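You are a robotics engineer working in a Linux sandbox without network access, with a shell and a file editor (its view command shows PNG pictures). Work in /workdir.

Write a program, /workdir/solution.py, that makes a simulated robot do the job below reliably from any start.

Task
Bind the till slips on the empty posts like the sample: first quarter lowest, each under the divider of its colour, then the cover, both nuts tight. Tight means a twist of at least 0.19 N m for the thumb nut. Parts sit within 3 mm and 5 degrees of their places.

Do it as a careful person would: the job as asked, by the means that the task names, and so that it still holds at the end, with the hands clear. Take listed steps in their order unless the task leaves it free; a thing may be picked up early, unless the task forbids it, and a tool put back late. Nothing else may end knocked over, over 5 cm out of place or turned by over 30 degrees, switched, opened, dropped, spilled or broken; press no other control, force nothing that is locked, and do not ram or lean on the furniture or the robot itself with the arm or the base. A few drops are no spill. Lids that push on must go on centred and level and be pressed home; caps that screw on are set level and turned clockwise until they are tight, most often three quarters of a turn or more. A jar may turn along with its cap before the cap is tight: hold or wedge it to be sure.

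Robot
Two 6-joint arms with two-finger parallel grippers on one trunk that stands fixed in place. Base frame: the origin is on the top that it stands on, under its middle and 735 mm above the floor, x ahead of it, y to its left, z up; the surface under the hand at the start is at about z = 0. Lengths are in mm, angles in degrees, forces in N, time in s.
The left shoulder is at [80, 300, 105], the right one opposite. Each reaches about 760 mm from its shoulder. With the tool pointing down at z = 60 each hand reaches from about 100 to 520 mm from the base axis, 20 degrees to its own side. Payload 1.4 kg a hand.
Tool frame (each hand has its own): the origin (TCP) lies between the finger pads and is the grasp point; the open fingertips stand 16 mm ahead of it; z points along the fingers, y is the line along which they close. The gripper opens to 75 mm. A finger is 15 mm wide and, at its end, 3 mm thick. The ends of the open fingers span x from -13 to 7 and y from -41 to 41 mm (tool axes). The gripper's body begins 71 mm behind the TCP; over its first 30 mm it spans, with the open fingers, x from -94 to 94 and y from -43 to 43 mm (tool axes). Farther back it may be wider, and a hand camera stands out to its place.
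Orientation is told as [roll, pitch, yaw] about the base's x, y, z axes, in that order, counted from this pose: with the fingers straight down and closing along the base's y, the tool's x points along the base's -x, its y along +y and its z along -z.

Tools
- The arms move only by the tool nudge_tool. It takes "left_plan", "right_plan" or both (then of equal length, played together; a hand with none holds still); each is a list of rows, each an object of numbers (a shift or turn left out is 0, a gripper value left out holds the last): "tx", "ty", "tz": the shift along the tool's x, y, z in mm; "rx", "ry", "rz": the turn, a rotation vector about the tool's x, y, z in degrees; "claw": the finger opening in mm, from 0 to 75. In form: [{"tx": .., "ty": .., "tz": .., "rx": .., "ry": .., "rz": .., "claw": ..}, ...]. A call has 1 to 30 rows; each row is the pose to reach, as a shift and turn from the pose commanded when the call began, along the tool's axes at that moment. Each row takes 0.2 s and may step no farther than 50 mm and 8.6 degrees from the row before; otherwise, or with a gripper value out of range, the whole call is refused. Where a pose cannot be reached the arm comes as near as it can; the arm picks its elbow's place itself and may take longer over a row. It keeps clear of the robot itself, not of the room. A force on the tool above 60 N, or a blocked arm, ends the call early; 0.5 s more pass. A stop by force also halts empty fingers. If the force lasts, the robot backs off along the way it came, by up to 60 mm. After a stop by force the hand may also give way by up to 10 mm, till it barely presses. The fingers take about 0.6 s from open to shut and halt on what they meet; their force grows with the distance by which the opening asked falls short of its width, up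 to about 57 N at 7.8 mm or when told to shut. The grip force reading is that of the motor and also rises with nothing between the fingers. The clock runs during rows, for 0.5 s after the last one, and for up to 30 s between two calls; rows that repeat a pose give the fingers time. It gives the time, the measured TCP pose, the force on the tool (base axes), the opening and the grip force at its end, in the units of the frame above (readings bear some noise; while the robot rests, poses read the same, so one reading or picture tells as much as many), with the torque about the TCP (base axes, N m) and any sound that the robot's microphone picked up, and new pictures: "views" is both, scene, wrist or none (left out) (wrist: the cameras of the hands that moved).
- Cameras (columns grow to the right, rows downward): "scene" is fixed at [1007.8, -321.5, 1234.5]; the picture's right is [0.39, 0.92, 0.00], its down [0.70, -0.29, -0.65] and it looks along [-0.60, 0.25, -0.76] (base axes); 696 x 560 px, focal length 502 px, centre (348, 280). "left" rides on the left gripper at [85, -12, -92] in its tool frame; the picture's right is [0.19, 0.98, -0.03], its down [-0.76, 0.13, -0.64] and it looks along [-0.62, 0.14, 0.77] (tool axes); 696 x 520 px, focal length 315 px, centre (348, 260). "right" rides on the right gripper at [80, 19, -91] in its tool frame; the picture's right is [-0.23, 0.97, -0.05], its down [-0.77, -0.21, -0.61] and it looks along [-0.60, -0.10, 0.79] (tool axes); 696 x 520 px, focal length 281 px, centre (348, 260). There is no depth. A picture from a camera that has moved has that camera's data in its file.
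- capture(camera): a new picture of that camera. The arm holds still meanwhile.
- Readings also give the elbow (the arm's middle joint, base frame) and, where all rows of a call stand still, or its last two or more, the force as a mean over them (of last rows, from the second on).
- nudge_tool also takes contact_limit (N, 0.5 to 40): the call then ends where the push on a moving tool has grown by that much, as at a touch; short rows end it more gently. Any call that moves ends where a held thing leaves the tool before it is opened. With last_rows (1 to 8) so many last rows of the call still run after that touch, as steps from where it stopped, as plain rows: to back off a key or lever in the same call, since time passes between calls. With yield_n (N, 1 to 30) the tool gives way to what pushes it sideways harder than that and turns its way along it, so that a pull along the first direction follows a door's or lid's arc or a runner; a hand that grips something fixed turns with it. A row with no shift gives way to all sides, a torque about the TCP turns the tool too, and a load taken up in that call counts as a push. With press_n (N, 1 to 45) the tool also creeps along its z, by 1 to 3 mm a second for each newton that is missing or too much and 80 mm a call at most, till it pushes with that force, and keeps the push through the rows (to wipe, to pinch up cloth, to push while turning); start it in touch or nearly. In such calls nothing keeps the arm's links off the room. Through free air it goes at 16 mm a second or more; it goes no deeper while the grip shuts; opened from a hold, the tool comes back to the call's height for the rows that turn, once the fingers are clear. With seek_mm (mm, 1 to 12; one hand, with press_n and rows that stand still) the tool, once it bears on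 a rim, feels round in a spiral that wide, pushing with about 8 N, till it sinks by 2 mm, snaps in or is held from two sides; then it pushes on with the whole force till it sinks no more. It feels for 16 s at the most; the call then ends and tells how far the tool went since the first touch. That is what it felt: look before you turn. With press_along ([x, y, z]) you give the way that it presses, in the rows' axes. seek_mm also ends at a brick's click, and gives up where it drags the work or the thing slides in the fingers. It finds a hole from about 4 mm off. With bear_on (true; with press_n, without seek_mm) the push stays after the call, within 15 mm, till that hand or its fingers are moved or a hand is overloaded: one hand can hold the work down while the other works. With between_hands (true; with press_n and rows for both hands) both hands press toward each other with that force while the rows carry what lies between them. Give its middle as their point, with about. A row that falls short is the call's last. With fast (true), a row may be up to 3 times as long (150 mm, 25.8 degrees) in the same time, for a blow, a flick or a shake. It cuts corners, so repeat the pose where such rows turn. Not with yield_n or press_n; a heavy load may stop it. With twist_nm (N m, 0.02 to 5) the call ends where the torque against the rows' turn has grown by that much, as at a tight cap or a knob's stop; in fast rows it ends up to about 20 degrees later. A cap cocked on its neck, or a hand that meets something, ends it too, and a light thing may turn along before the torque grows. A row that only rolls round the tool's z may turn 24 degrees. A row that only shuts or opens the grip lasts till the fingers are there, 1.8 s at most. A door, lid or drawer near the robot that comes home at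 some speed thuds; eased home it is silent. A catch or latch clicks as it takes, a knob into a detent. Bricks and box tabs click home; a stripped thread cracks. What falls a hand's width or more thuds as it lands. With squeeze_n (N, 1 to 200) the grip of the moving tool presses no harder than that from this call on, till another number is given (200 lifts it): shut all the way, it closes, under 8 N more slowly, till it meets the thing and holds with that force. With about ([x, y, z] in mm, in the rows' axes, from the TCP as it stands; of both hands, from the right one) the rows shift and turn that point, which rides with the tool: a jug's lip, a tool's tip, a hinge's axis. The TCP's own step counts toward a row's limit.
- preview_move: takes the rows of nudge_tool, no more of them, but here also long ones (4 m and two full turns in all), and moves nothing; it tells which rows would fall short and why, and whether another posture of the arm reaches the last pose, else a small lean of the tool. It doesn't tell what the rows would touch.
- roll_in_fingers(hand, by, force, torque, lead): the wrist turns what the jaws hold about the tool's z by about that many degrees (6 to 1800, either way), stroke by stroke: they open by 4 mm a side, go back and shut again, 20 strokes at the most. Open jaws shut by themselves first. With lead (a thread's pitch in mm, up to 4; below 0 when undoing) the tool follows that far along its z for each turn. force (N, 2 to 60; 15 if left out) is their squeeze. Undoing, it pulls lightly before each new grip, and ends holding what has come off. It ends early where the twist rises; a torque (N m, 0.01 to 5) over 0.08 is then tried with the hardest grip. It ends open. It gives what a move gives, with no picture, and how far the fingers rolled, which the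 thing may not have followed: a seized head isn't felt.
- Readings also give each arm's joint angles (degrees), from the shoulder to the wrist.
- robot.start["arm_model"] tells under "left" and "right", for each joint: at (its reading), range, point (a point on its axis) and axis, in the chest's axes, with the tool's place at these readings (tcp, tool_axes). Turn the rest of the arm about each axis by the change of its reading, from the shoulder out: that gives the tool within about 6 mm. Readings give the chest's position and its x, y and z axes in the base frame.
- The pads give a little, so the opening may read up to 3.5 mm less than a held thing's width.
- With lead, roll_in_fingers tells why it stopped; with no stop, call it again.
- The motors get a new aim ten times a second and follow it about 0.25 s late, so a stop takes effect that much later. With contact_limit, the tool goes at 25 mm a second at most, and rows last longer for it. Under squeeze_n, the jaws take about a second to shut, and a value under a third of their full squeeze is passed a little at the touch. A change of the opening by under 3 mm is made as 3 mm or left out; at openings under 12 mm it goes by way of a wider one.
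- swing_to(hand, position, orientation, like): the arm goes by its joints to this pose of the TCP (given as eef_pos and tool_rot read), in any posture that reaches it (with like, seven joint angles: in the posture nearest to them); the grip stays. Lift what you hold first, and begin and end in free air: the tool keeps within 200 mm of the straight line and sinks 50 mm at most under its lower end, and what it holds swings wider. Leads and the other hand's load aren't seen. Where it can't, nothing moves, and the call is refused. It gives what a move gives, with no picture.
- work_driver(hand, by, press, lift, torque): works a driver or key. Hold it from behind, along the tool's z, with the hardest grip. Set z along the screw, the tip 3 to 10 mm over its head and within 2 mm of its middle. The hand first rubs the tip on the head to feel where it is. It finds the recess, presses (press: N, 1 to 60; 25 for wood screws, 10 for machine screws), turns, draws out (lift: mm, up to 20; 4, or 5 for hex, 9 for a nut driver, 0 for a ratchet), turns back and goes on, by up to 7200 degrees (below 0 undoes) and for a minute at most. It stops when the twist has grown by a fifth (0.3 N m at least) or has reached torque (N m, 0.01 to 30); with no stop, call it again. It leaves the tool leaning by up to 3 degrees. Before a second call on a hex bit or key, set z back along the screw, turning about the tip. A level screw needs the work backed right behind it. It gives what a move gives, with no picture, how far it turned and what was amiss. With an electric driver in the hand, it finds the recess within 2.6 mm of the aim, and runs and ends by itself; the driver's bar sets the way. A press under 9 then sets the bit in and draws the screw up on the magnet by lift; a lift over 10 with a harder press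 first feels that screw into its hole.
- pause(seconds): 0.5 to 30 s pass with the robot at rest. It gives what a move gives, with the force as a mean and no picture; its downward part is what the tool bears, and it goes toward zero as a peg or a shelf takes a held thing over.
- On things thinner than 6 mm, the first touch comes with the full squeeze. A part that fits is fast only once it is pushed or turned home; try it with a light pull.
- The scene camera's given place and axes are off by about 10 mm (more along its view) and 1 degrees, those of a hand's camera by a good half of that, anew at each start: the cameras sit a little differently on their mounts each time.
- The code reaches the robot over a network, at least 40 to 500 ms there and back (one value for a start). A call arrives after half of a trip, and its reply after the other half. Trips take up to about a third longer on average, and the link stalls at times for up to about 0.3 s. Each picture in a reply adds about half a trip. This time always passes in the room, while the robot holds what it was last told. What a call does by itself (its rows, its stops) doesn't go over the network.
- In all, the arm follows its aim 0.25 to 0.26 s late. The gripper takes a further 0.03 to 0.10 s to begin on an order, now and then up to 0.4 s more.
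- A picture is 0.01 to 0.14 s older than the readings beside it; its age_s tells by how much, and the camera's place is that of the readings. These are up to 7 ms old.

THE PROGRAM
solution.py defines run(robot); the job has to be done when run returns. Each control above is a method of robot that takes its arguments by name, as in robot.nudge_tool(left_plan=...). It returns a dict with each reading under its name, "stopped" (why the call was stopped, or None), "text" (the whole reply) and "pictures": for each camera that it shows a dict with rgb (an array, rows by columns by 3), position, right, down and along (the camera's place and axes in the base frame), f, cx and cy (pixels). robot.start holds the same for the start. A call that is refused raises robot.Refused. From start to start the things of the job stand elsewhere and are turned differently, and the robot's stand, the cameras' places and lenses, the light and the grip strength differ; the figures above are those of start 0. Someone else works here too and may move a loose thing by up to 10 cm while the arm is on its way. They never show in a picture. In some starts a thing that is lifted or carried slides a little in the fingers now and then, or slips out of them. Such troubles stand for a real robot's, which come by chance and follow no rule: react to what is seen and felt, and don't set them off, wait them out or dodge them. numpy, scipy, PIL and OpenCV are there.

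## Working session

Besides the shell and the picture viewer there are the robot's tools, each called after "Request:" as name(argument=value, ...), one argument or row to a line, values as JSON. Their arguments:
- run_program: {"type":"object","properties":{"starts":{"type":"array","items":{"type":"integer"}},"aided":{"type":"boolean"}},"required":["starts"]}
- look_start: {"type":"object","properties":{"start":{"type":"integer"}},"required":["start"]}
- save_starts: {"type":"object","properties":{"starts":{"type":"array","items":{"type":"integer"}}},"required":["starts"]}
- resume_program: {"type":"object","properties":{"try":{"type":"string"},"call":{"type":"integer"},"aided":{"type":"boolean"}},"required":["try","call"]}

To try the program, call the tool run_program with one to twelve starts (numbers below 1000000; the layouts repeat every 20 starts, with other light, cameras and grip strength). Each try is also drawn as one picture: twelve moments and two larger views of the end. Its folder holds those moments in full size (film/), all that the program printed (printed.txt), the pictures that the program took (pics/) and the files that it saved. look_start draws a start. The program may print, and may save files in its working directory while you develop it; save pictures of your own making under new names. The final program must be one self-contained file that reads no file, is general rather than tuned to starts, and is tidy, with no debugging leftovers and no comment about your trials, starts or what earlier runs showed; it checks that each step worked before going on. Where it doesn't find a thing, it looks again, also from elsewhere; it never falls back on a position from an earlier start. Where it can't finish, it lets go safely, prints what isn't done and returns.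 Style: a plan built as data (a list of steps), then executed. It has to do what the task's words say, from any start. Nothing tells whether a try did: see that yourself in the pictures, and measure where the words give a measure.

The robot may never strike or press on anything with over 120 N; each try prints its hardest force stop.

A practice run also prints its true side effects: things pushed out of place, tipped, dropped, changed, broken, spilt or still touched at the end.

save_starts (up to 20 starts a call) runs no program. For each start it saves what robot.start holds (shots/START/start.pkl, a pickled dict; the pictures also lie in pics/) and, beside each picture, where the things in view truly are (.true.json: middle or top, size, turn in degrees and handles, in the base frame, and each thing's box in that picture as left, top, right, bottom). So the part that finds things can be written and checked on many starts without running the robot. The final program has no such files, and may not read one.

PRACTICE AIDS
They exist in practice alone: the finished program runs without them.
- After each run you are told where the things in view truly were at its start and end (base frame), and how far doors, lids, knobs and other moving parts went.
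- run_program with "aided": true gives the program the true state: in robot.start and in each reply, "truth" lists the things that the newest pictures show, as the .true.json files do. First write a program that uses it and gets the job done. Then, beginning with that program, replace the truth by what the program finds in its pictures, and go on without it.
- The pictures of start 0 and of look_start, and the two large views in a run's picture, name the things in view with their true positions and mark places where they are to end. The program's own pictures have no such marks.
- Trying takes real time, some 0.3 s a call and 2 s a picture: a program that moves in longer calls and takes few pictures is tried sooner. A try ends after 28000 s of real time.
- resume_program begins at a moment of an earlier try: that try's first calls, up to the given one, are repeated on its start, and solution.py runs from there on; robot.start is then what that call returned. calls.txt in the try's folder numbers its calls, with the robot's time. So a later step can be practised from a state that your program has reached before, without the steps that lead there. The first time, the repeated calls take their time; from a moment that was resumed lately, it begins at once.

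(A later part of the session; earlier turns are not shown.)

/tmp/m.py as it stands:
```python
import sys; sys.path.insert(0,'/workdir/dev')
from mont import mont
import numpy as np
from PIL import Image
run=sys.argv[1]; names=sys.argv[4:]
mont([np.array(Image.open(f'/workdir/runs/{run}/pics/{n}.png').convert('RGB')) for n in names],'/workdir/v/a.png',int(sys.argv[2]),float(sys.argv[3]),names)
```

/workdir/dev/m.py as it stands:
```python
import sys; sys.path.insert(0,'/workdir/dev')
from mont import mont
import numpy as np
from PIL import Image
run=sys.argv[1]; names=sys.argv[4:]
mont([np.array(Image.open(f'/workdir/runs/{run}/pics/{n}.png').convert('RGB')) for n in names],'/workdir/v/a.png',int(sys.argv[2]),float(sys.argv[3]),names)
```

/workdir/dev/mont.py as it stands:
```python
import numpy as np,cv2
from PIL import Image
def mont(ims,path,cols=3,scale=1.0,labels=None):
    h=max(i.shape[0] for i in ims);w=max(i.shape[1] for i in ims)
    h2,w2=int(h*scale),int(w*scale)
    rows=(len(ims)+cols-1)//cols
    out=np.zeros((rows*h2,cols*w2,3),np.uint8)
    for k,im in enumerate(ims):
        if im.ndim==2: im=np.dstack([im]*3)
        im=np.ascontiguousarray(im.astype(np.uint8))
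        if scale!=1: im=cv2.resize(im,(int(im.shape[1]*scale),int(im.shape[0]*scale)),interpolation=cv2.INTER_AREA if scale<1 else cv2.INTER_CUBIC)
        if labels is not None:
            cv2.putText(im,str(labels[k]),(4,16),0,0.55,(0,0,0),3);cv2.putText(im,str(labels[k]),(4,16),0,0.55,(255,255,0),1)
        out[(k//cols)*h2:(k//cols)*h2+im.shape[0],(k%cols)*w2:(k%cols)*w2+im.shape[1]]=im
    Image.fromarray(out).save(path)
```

View /workdir/v/a.png

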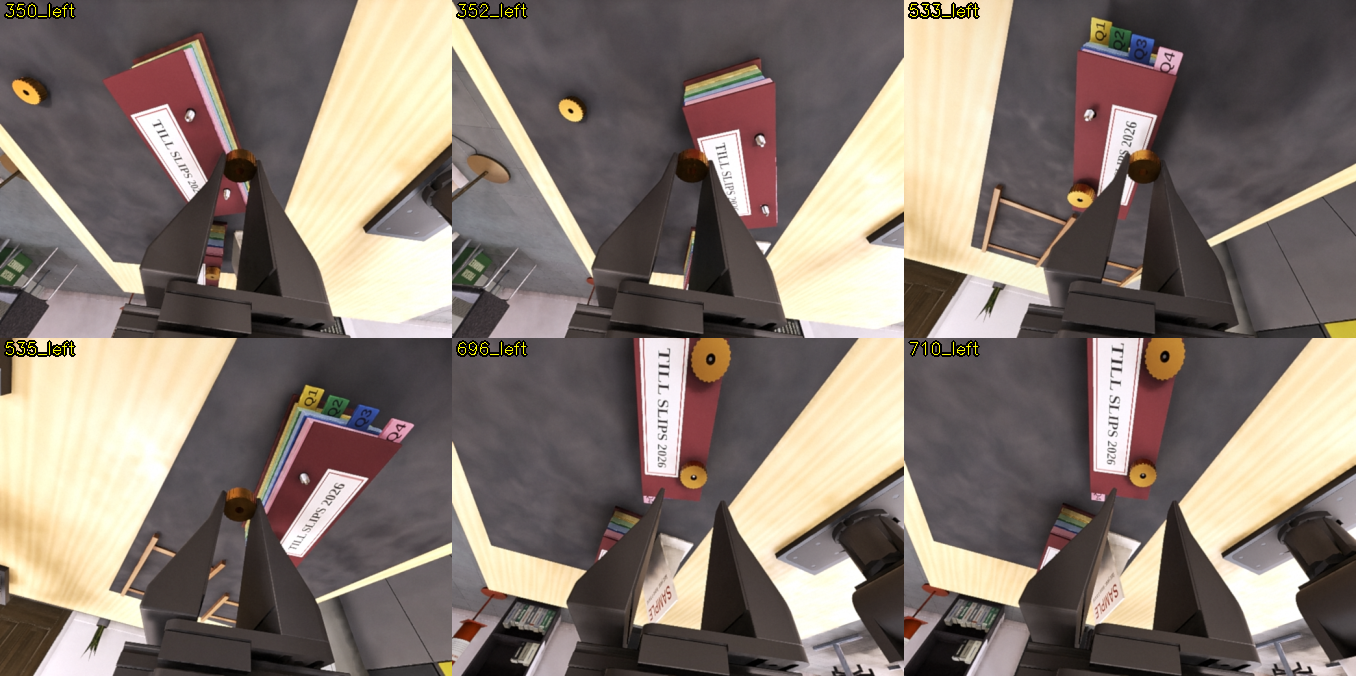

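Request:
run_program(
  starts=[968026,979149,981270,992399,917453,928578],
)

```text
start 968026: the program ran to its end; ended at 1497 s after 699 calls; force stops 0; side effects: none; picture: runs/052_start968026/film.png
truly, at the start (base frame, mm): file back middle [327.0, 216.0, 30.0], turned -16.0 degrees; yellow slip bundle middle [434.0, 28.0, -1.0], turned 178.0 degrees; yellow divider middle [229.0, -130.0, 6.0], turned -161.0 degrees; green slip bundle middle [458.0, 590.0, -2.0], turned -119.0 degrees; green divider middle [388.0, 81.0, 4.0], turned 104.0 degrees; blue slip bundle middle [427.0, 418.0, -1.0], turned -177.0 degrees; blue divider middle [254.0, 81.0, 2.0], turned -38.0 degrees; pink slip bundle middle [430.0, 328.0, -1.0], turned 10.0 degrees; pink divider middle [236.0, -32.0, 6.0], turned -8.0 degrees; file cover middle [436.0, -52.0, 5.0], turned 179.0 degrees; thumb nut middle [485.0, 131.0, 2.0], turned -24.0 degrees; thumb nut middle [500.0, 210.0, 2.0], turned 62.0 degrees; black desk pad middle [346.0, 184.0, -7.0], turned 91.0 degrees; finished slip file middle [286.0, 433.0, 32.0], turned 88.0 degrees; wooden rest middle [437.0, -97.0, -1.0], turned 91.0 degrees; sample sign middle [210.0, 437.0, 44.0], turned 91.0 degrees
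truly, at the end (base frame, mm): file back middle [326.0, 219.0, 30.0], turned -17.0 degrees; yellow slip bundle middle [326.0, 220.0, 5.0], turned -17.0 degrees; yellow divider middle [333.0, 218.0, 12.0], turned -17.0 degrees; green slip bundle middle [326.0, 219.0, 18.0], turned -17.0 degrees; green divider middle [333.0, 217.0, 25.0], turned -17.0 degrees; blue slip bundle middle [326.0, 219.0, 31.0], turned -17.0 degrees; blue divider middle [333.0, 217.0, 37.0], turned -17.0 degrees; pink slip bundle middle [326.0, 220.0, 44.0], turned -18.0 degrees; pink divider middle [333.0, 217.0, 50.0], turned -17.0 degrees; file cover middle [326.0, 219.0, 53.0], turned -17.0 degrees; thumb nut middle [291.0, 250.0, 62.0], turned 143.0 degrees; thumb nut middle [373.0, 225.0, 62.0], turned 141.0 degrees; sample sign middle [211.0, 437.0, 44.0], turned 91.0 degrees; finished slip file middle [286.0, 433.0, 32.0], turned 88.0 degrees; black desk pad middle [346.0, 185.0, -7.0], turned 91.0 degrees; wooden rest middle [265.0, -58.0, -1.0], turned 91.0 degrees
bind the blue bundle: the blue bundle is not between the fingers
bind the cover: the cover is not between the fingers
the first nut is tight at 0.38 N m
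the second nut is tight at 0.46 N m
done: the slips are bound and both nuts are tight

start 979149: the program ran to its end; ended at 1410 s after 646 calls; force stops 0; side effects: none; picture: runs/052_start979149/film.png
truly, at the start (base frame, mm): file back middle [336.0, 230.0, 37.0], turned 146.0 degrees; yellow slip bundle middle [473.0, 466.0, 7.0], turned 5.0 degrees; yellow divider middle [291.0, 57.0, 13.0], turned 174.0 degrees; green slip bundle middle [474.0, 358.0, 7.0], turned -4.0 degrees; green divider middle [445.0, -57.0, 16.0], turned -41.0 degrees; blue slip bundle middle [463.0, 39.0, 7.0], turned 0.0 degrees; blue divider middle [291.0, -42.0, 13.0], turned -178.0 degrees; pink slip bundle middle [477.0, 566.0, 7.0], turned -178.0 degrees; pink divider middle [239.0, -108.0, 14.0], turned -16.0 degrees; file cover middle [462.0, -41.0, 13.0], turned 1.0 degrees; thumb nut middle [524.0, 147.0, 9.0], turned -67.0 degrees; thumb nut middle [537.0, 281.0, 9.0], turned -142.0 degrees; black desk pad middle [385.0, 201.0, 0.0], turned 88.0 degrees; finished slip file middle [341.0, 456.0, 39.0], turned 85.0 degrees; sample sign middle [268.0, 464.0, 57.0], turned 88.0 degrees; wooden rest middle [458.0, -88.0, 7.0], turned 88.0 degrees
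truly, at the end (base frame, mm): file back middle [340.0, 230.0, 37.0], turned 140.0 degrees; yellow slip bundle middle [339.0, 230.0, 13.0], turned 141.0 degrees; yellow divider middle [336.0, 235.0, 19.0], turned 141.0 degrees; green slip bundle middle [341.0, 231.0, 25.0], turned 141.0 degrees; green divider middle [335.0, 235.0, 31.0], turned 141.0 degrees; blue slip bundle middle [340.0, 230.0, 37.0], turned 140.0 degrees; blue divider middle [335.0, 235.0, 44.0], turned 141.0 degrees; pink slip bundle middle [340.0, 230.0, 50.0], turned 141.0 degrees; pink divider middle [335.0, 235.0, 56.0], turned 141.0 degrees; file cover middle [341.0, 231.0, 59.0], turned 141.0 degrees; thumb nut middle [360.0, 189.0, 68.0], turned 22.0 degrees; thumb nut middle [295.0, 243.0, 67.0], turned -173.0 degrees; sample sign middle [268.0, 464.0, 57.0], turned 88.0 degrees; finished slip file middle [341.0, 456.0, 39.0], turned 85.0 degrees; black desk pad middle [384.0, 202.0, 0.0], turned 88.0 degrees
the first nut is tight at 0.49 N m
the second nut is tight at 0.68 N m
done: the slips are bound and both nuts are tight

start 981270: the program ran to its end; ended at 1508 s after 704 calls; force stops 0; side effects: none; picture: runs/052_start981270/film.png
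truly, at the start (base frame, mm): file back middle [362.0, 147.0, 35.0], turned -13.0 degrees; yellow slip bundle middle [490.0, 257.0, 4.0], turned 10.0 degrees; yellow divider middle [288.0, 8.0, 1.0], turned 29.0 degrees; green slip bundle middle [498.0, -53.0, 4.0], turned 9.0 degrees; green divider middle [412.0, -285.0, 7.0], turned -119.0 degrees; blue slip bundle middle [489.0, 470.0, 4.0], turned 154.0 degrees; blue divider middle [360.0, -126.0, 11.0], turned 157.0 degrees; pink slip bundle middle [491.0, 350.0, 4.0], turned 7.0 degrees; pink divider middle [286.0, -211.0, 10.0], turned -145.0 degrees; file cover middle [522.0, -146.0, 10.0], turned 7.0 degrees; thumb nut middle [614.0, 18.0, 2.0], turned 140.0 degrees; thumb nut middle [574.0, 137.0, 6.0], turned 146.0 degrees; finished slip file middle [353.0, 350.0, 37.0], turned 91.0 degrees; sample sign middle [278.0, 350.0, 50.0], turned 94.0 degrees; wooden rest middle [357.0, -161.0, 4.0], turned 94.0 degrees; wooden rest middle [529.0, -192.0, 4.0], turned 94.0 degrees
truly, at the end (base frame, mm): file back middle [361.0, 147.0, 35.0], turned -12.0 degrees; yellow slip bundle middle [361.0, 148.0, 10.0], turned -13.0 degrees; yellow divider middle [368.0, 145.0, 17.0], turned -13.0 degrees; green slip bundle middle [362.0, 147.0, 23.0], turned -13.0 degrees; green divider middle [368.0, 146.0, 29.0], turned -13.0 degrees; blue slip bundle middle [362.0, 147.0, 35.0], turned -13.0 degrees; blue divider middle [368.0, 145.0, 42.0], turned -12.0 degrees; pink slip bundle middle [361.0, 147.0, 48.0], turned -13.0 degrees; pink divider middle [367.0, 145.0, 54.0], turned -12.0 degrees; file cover middle [360.0, 147.0, 57.0], turned -13.0 degrees; thumb nut middle [323.0, 175.0, 66.0], turned 66.0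 degrees; thumb nut middle [407.0, 157.0, 66.0], turned 98.0 degrees; sample sign middle [279.0, 350.0, 50.0], turned 94.0 degrees; finished slip file middle [353.0, 350.0, 37.0], turned 91.0 degrees; wooden rest middle [355.0, -160.0, 4.0], turned 93.0 degrees
the first nut is tight at 0.47 N m
the second nut is tight at 0.63 N m
done: the slips are bound and both nuts are tight

start 992399: the program ran to its end; ended at 1288 s after 579 calls; force stops 0; side effects: none; picture: runs/052_start992399/film.png
truly, at the start (base frame, mm): file back middle [319.0, 272.0, 27.0], turned -103.0 degrees; yellow slip bundle middle [460.0, 76.0, 0.0], turned -167.0 degrees; yellow divider middle [258.0, -22.0, 5.0], turned -1.0 degrees; green slip bundle middle [445.0, 589.0, 0.0], turned -84.0 degrees; green divider middle [395.0, -218.0, -5.0], turned -31.0 degrees; blue slip bundle middle [419.0, 446.0, 0.0], turned -157.0 degrees; blue divider middle [194.0, 230.0, -3.0], turned 69.0 degrees; pink slip bundle middle [505.0, 353.0, 0.0], turned -90.0 degrees; pink divider middle [179.0, -123.0, 3.0], turned 22.0 degrees; file cover middle [434.0, -30.0, 6.0], turned -168.0 degrees; thumb nut middle [474.0, 203.0, 2.0], turned -6.0 degrees; thumb nut middle [530.0, 198.0, -2.0], turned -50.0 degrees; black desk pad middle [338.0, 211.0, -7.0], turned 92.0 degrees; finished slip file middle [274.0, 460.0, 29.0], turned 89.0 degrees; wooden rest middle [435.0, -69.0, 0.0], turned 92.0 degrees; sample sign middle [197.0, 462.0, 44.0], turned 92.0 degrees
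truly, at the end (base frame, mm): file back middle [325.0, 269.0, 27.0], turned -102.0 degrees; yellow slip bundle middle [325.0, 270.0, 5.0], turned -103.0 degrees; yellow divider middle [325.0, 263.0, 11.0], turned -102.0 degrees; green slip bundle middle [326.0, 269.0, 17.0], turned -102.0 degrees; green divider middle [324.0, 264.0, 22.0], turned -102.0 degrees; blue slip bundle middle [326.0, 269.0, 28.0], turned -102.0 degrees; blue divider middle [324.0, 264.0, 34.0], turned -103.0 degrees; pink slip bundle middle [326.0, 269.0, 40.0], turned -103.0 degrees; pink divider middle [324.0, 263.0, 45.0], turned -103.0 degrees; file cover middle [326.0, 269.0, 48.0], turned -102.0 degrees; thumb nut middle [350.0, 303.0, 56.0], turned -91.0 degrees; thumb nut middle [334.0, 228.0, 56.0], turned -104.0 degrees; sample sign middle [198.0, 462.0, 44.0], turned 92.0 degrees; finished slip file middle [275.0, 460.0, 29.0], turned 89.0 degrees; black desk pad middle [339.0, 211.0, -7.0], turned 92.0 degrees
the first nut is tight at 0.40 N m
the second nut is tight at 0.41 N m
done: the slips are bound and both nuts are tight

start 917453: the program ran to its end; ended at 1674 s after 680 calls; force stops 0; side effects: none; picture: runs/052_start917453/film.png
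truly, at the start (base frame, mm): file back middle [307.0, -94.0, 34.0], turned 97.0 degrees; yellow slip bundle middle [459.0, -177.0, 7.0], turned -48.0 degrees; yellow divider middle [208.0, -321.0, 14.0], turned 179.0 degrees; green slip bundle middle [441.0, 312.0, 7.0], turned 133.0 degrees; green divider middle [395.0, -483.0, 3.0], turned -161.0 degrees; blue slip bundle middle [494.0, 207.0, 7.0], turned -1.0 degrees; blue divider middle [230.0, -170.0, 10.0], turned 86.0 degrees; pink slip bundle middle [468.0, 31.0, 7.0], turned -91.0 degrees; pink divider middle [268.0, -401.0, 14.0], turned 0.0 degrees; file cover middle [441.0, -333.0, 13.0], turned 15.0 degrees; thumb nut middle [557.0, -59.0, 6.0], turned -162.0 degrees; thumb nut middle [506.0, -67.0, 9.0], turned -177.0 degrees; wooden rest middle [438.0, -374.0, 8.0], turned 86.0 degrees; finished slip file middle [338.0, 184.0, 36.0], turned 83.0 degrees; wooden rest middle [259.0, -314.0, 8.0], turned 96.0 degrees; sample sign middle [262.0, 194.0, 58.0], turned 86.0 degrees
truly, at the end (base frame, mm): file back middle [309.0, -90.0, 34.0], turned 89.0 degrees; yellow slip bundle middle [308.0, -89.0, 13.0], turned 89.0 degrees; yellow divider middle [309.0, -84.0, 18.0], turned 89.0 degrees; green slip bundle middle [309.0, -90.0, 24.0], turned 89.0 degrees; green divider middle [309.0, -84.0, 29.0], turned 89.0 degrees; blue slip bundle middle [309.0, -91.0, 35.0], turned 89.0 degrees; blue divider middle [309.0, -84.0, 40.0], turned 90.0 degrees; pink slip bundle middle [309.0, -90.0, 46.0], turned 90.0 degrees; pink divider middle [309.0, -85.0, 51.0], turned 89.0 degrees; file cover middle [309.0, -91.0, 54.0], turned 89.0 degrees; thumb nut middle [292.0, -52.0, 61.0], turned 167.0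 degrees; thumb nut middle [291.0, -127.0, 62.0], turned -174.0 degrees; wooden rest middle [260.0, -313.0, 8.0], turned 96.0 degrees; sample sign middle [263.0, 195.0, 58.0], turned 85.0 degrees; finished slip file middle [339.0, 185.0, 36.0], turned 82.0 degrees; wooden rest middle [438.0, -373.0, 8.0], turned 85.0 degrees
the first nut is tight at 0.82 N m
the second nut is tight at 0.70 N m
done: the slips are bound and both nuts are tight

start 928578: the program ran to its end; ended at 1191 s after 532 calls; force stops 0; side effects: none; picture: runs/052_start928578/film.png
truly, at the start (base frame, mm): file back middle [313.0, -35.0, 39.0], turned 97.0 degrees; yellow slip bundle middle [446.0, 221.0, 8.0], turned 1.0 degrees; yellow divider middle [269.0, -308.0, 16.0], turned -9.0 degrees; green slip bundle middle [457.0, 325.0, 8.0], turned -174.0 degrees; green divider middle [504.0, -218.0, 16.0], turned 178.0 degrees; blue slip bundle middle [453.0, 90.0, 8.0], turned 149.0 degrees; blue divider middle [231.0, -134.0, 12.0], turned 111.0 degrees; pink slip bundle middle [471.0, -140.0, 8.0], turned 158.0 degrees; pink divider middle [290.0, -380.0, 14.0], turned -171.0 degrees; file cover middle [461.0, -275.0, 14.0], turned 2.0 degrees; thumb nut middle [512.0, -71.0, 10.0], turned 17.0 degrees; thumb nut middle [432.0, -23.0, 10.0], turned -5.0 degrees; finished slip file middle [317.0, 234.0, 41.0], turned 88.0 degrees; wooden rest middle [460.0, -322.0, 8.0], turned 91.0 degrees; wooden rest middle [291.0, -280.0, 8.0], turned 91.0 degrees; sample sign middle [242.0, 239.0, 58.0], turned 91.0 degrees
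truly, at the end (base frame, mm): file back middle [307.0, -35.0, 39.0], turned 95.0 degrees; yellow slip bundle middle [307.0, -35.0, 14.0], turned 95.0 degrees; yellow divider middle [307.0, -29.0, 21.0], turned 96.0 degrees; green slip bundle middle [307.0, -35.0, 27.0], turned 96.0 degrees; green divider middle [306.0, -29.0, 33.0], turned 96.0 degrees; blue slip bundle middle [307.0, -35.0, 40.0], turned 96.0 degrees; blue divider middle [306.0, -29.0, 46.0], turned 96.0 degrees; pink slip bundle middle [307.0, -36.0, 52.0], turned 96.0 degrees; pink divider middle [306.0, -29.0, 59.0], turned 96.0 degrees; file cover middle [308.0, -36.0, 62.0], turned 95.0 degrees; thumb nut middle [284.0, 5.0, 70.0], turned -39.0 degrees; thumb nut middle [292.0, -80.0, 70.0], turned 153.0 degrees; sample sign middle [242.0, 239.0, 58.0], turned 91.0 degrees; wooden rest middle [291.0, -280.0, 8.0], turned 91.0 degrees; finished slip file middle [317.0, 234.0, 41.0], turned 88.0 degrees; wooden rest middle [460.0, -323.0, 8.0], turned 91.0 degrees
the first nut is tight at 0.39 N m
the second nut is tight at 0.46 N m
done: the slips are bound and both nuts are tight
```

```bash
cd /workdir; md5sum solution.py dev/final_v5.py runs/051_start*/solution.py runs/052_start*/solution.py | awk '{print $1}' | sort | uniq -c; grep -nE "DEV|open\(|pickle|truth|imwrite|say\(|note\(|remark\(|import " solution.py; wc -l solution.py; ls runs/052_start968026/pics | grep png | tr '\n' ' '
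```

```text
     14 85c5b67d0f410f03a0383a90a76ab69d
7:from dataclasses import dataclass, replace
8:from itertools import cycle, islice, permutations, product
10:import cv2
11:import numpy as np
12:from scipy import ndimage
13:from scipy.spatial.transform import Rotation
1706 solution.py
000_left.png 000_right.png 000_scene.png 014_left.png 016_left.png 019_left.png 021_left.png 024_left.png 026_left.png 029_left.png 032_left.png 034_left.png 037_left.png 041_right.png 043_right.png 046_right.png 048_right.png 051_right.png 053_right.png 056_right.png 059_right.png 061_right.png 064_right.png 069_left.png 077_left.png 088_left.png 096_left.png 108_left.png 117_left.png 119_left.png 121_left.png 132_left.png 135_left.png 143_left.png 145_left.png 148_left.png 159_left.png 162_left.png 170_left.png 179_left.png 187_left.png 189_left.png 191_left.png 201_left.png 205_left.png 208_left.png 210_left.png 212_left.png 215_left.png 218_left.png 225_left.png 228_left.png 230_left.png 239_left.png 243_left.png 250_left.png 260_left.png 274_left.png 276_left.png 278_left.png 280_left.png 284_left.png 291_left.png 294_left.png 297_left.png 306_left.png 309_left.png 317_left.png 319_left.png 321_left.png 331_left.png 334_left.png 342_left.png 344_left.png 346_left.png 355_left.png 358_left.png 366_left.png 368_left.png 370_left.png 380_left.png 384_left.png 390_left.png 397_left.png 400_left.png 402_left.png 405_right.png 407_right.png 409_right.png 414_left.png 422_left.png 432_left.png 439_left.png 442_left.png 444_left.png 453_left.png 457_left.png 464_left.png 466_left.png 468_left.png 476_left.png 478_left.png 549_left.png 570_left.png 594_left.png 615_left.png 618_left.png 627_left.png 629_left.png 631_left.png 639_left.png 640_left.png 710_left.png 731_left.png 756_left.png 
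```

View /workdir/runs/052_start968026/film.png

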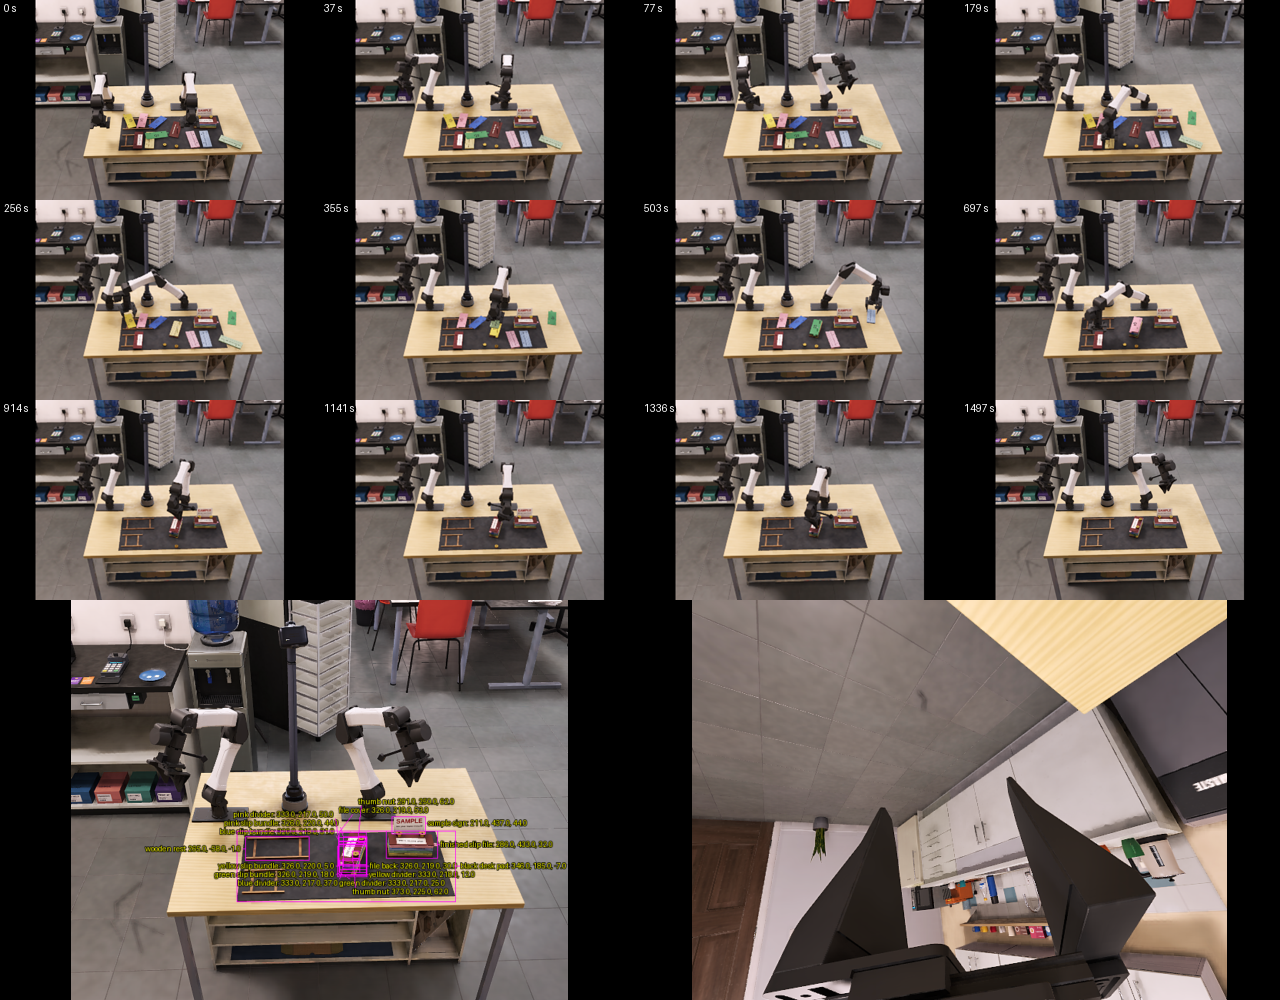

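```bash
cd /workdir; python3 dev/m.py 052_start968026 3 .62 243_left 250_left 260_left 274_left 284_left 291_left 384_left 390_left 414_left
```

```text
(no output)
```

View /workdir/v/a.png

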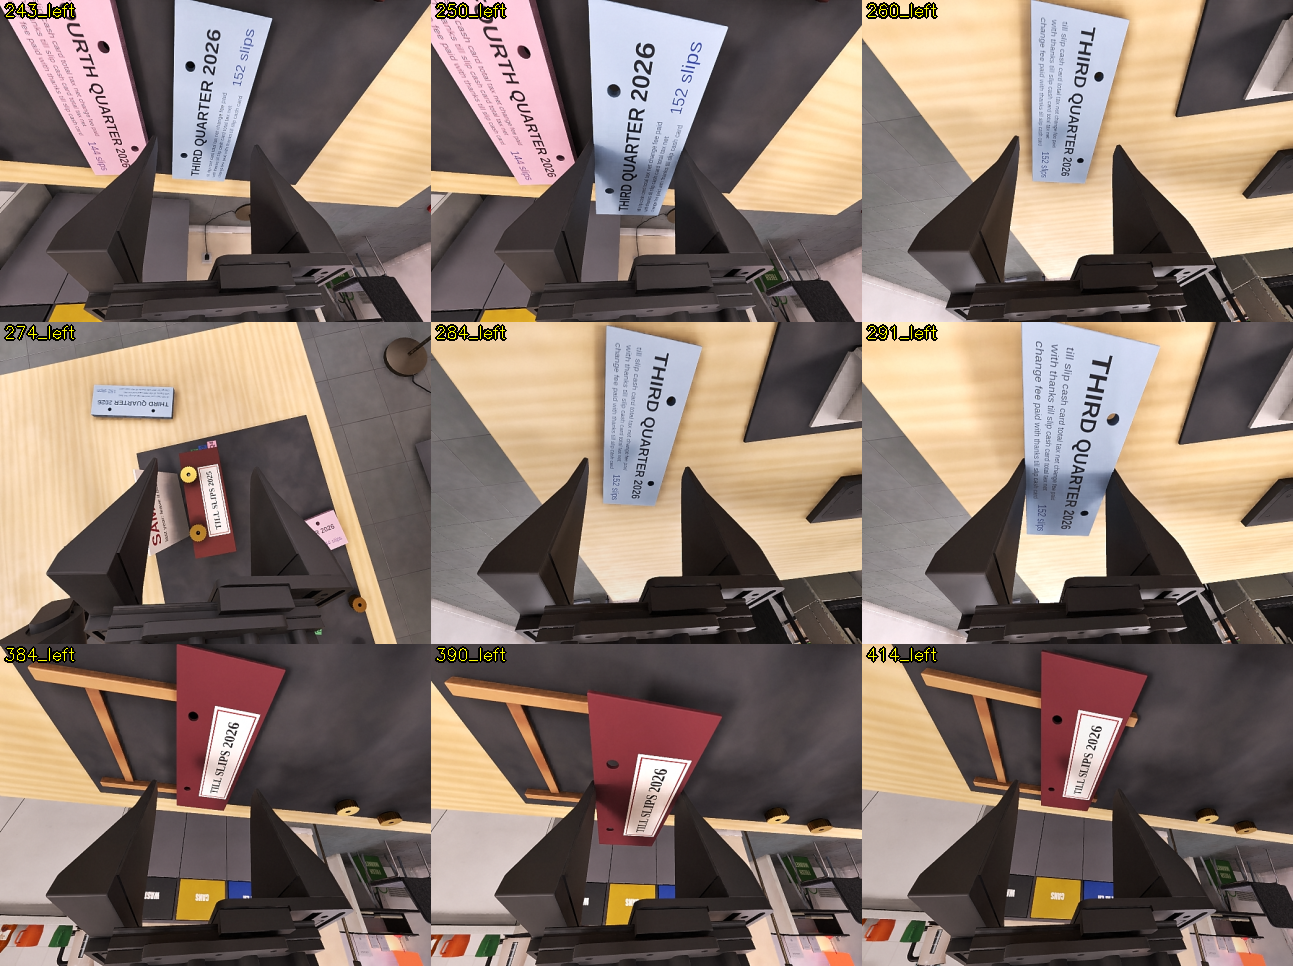

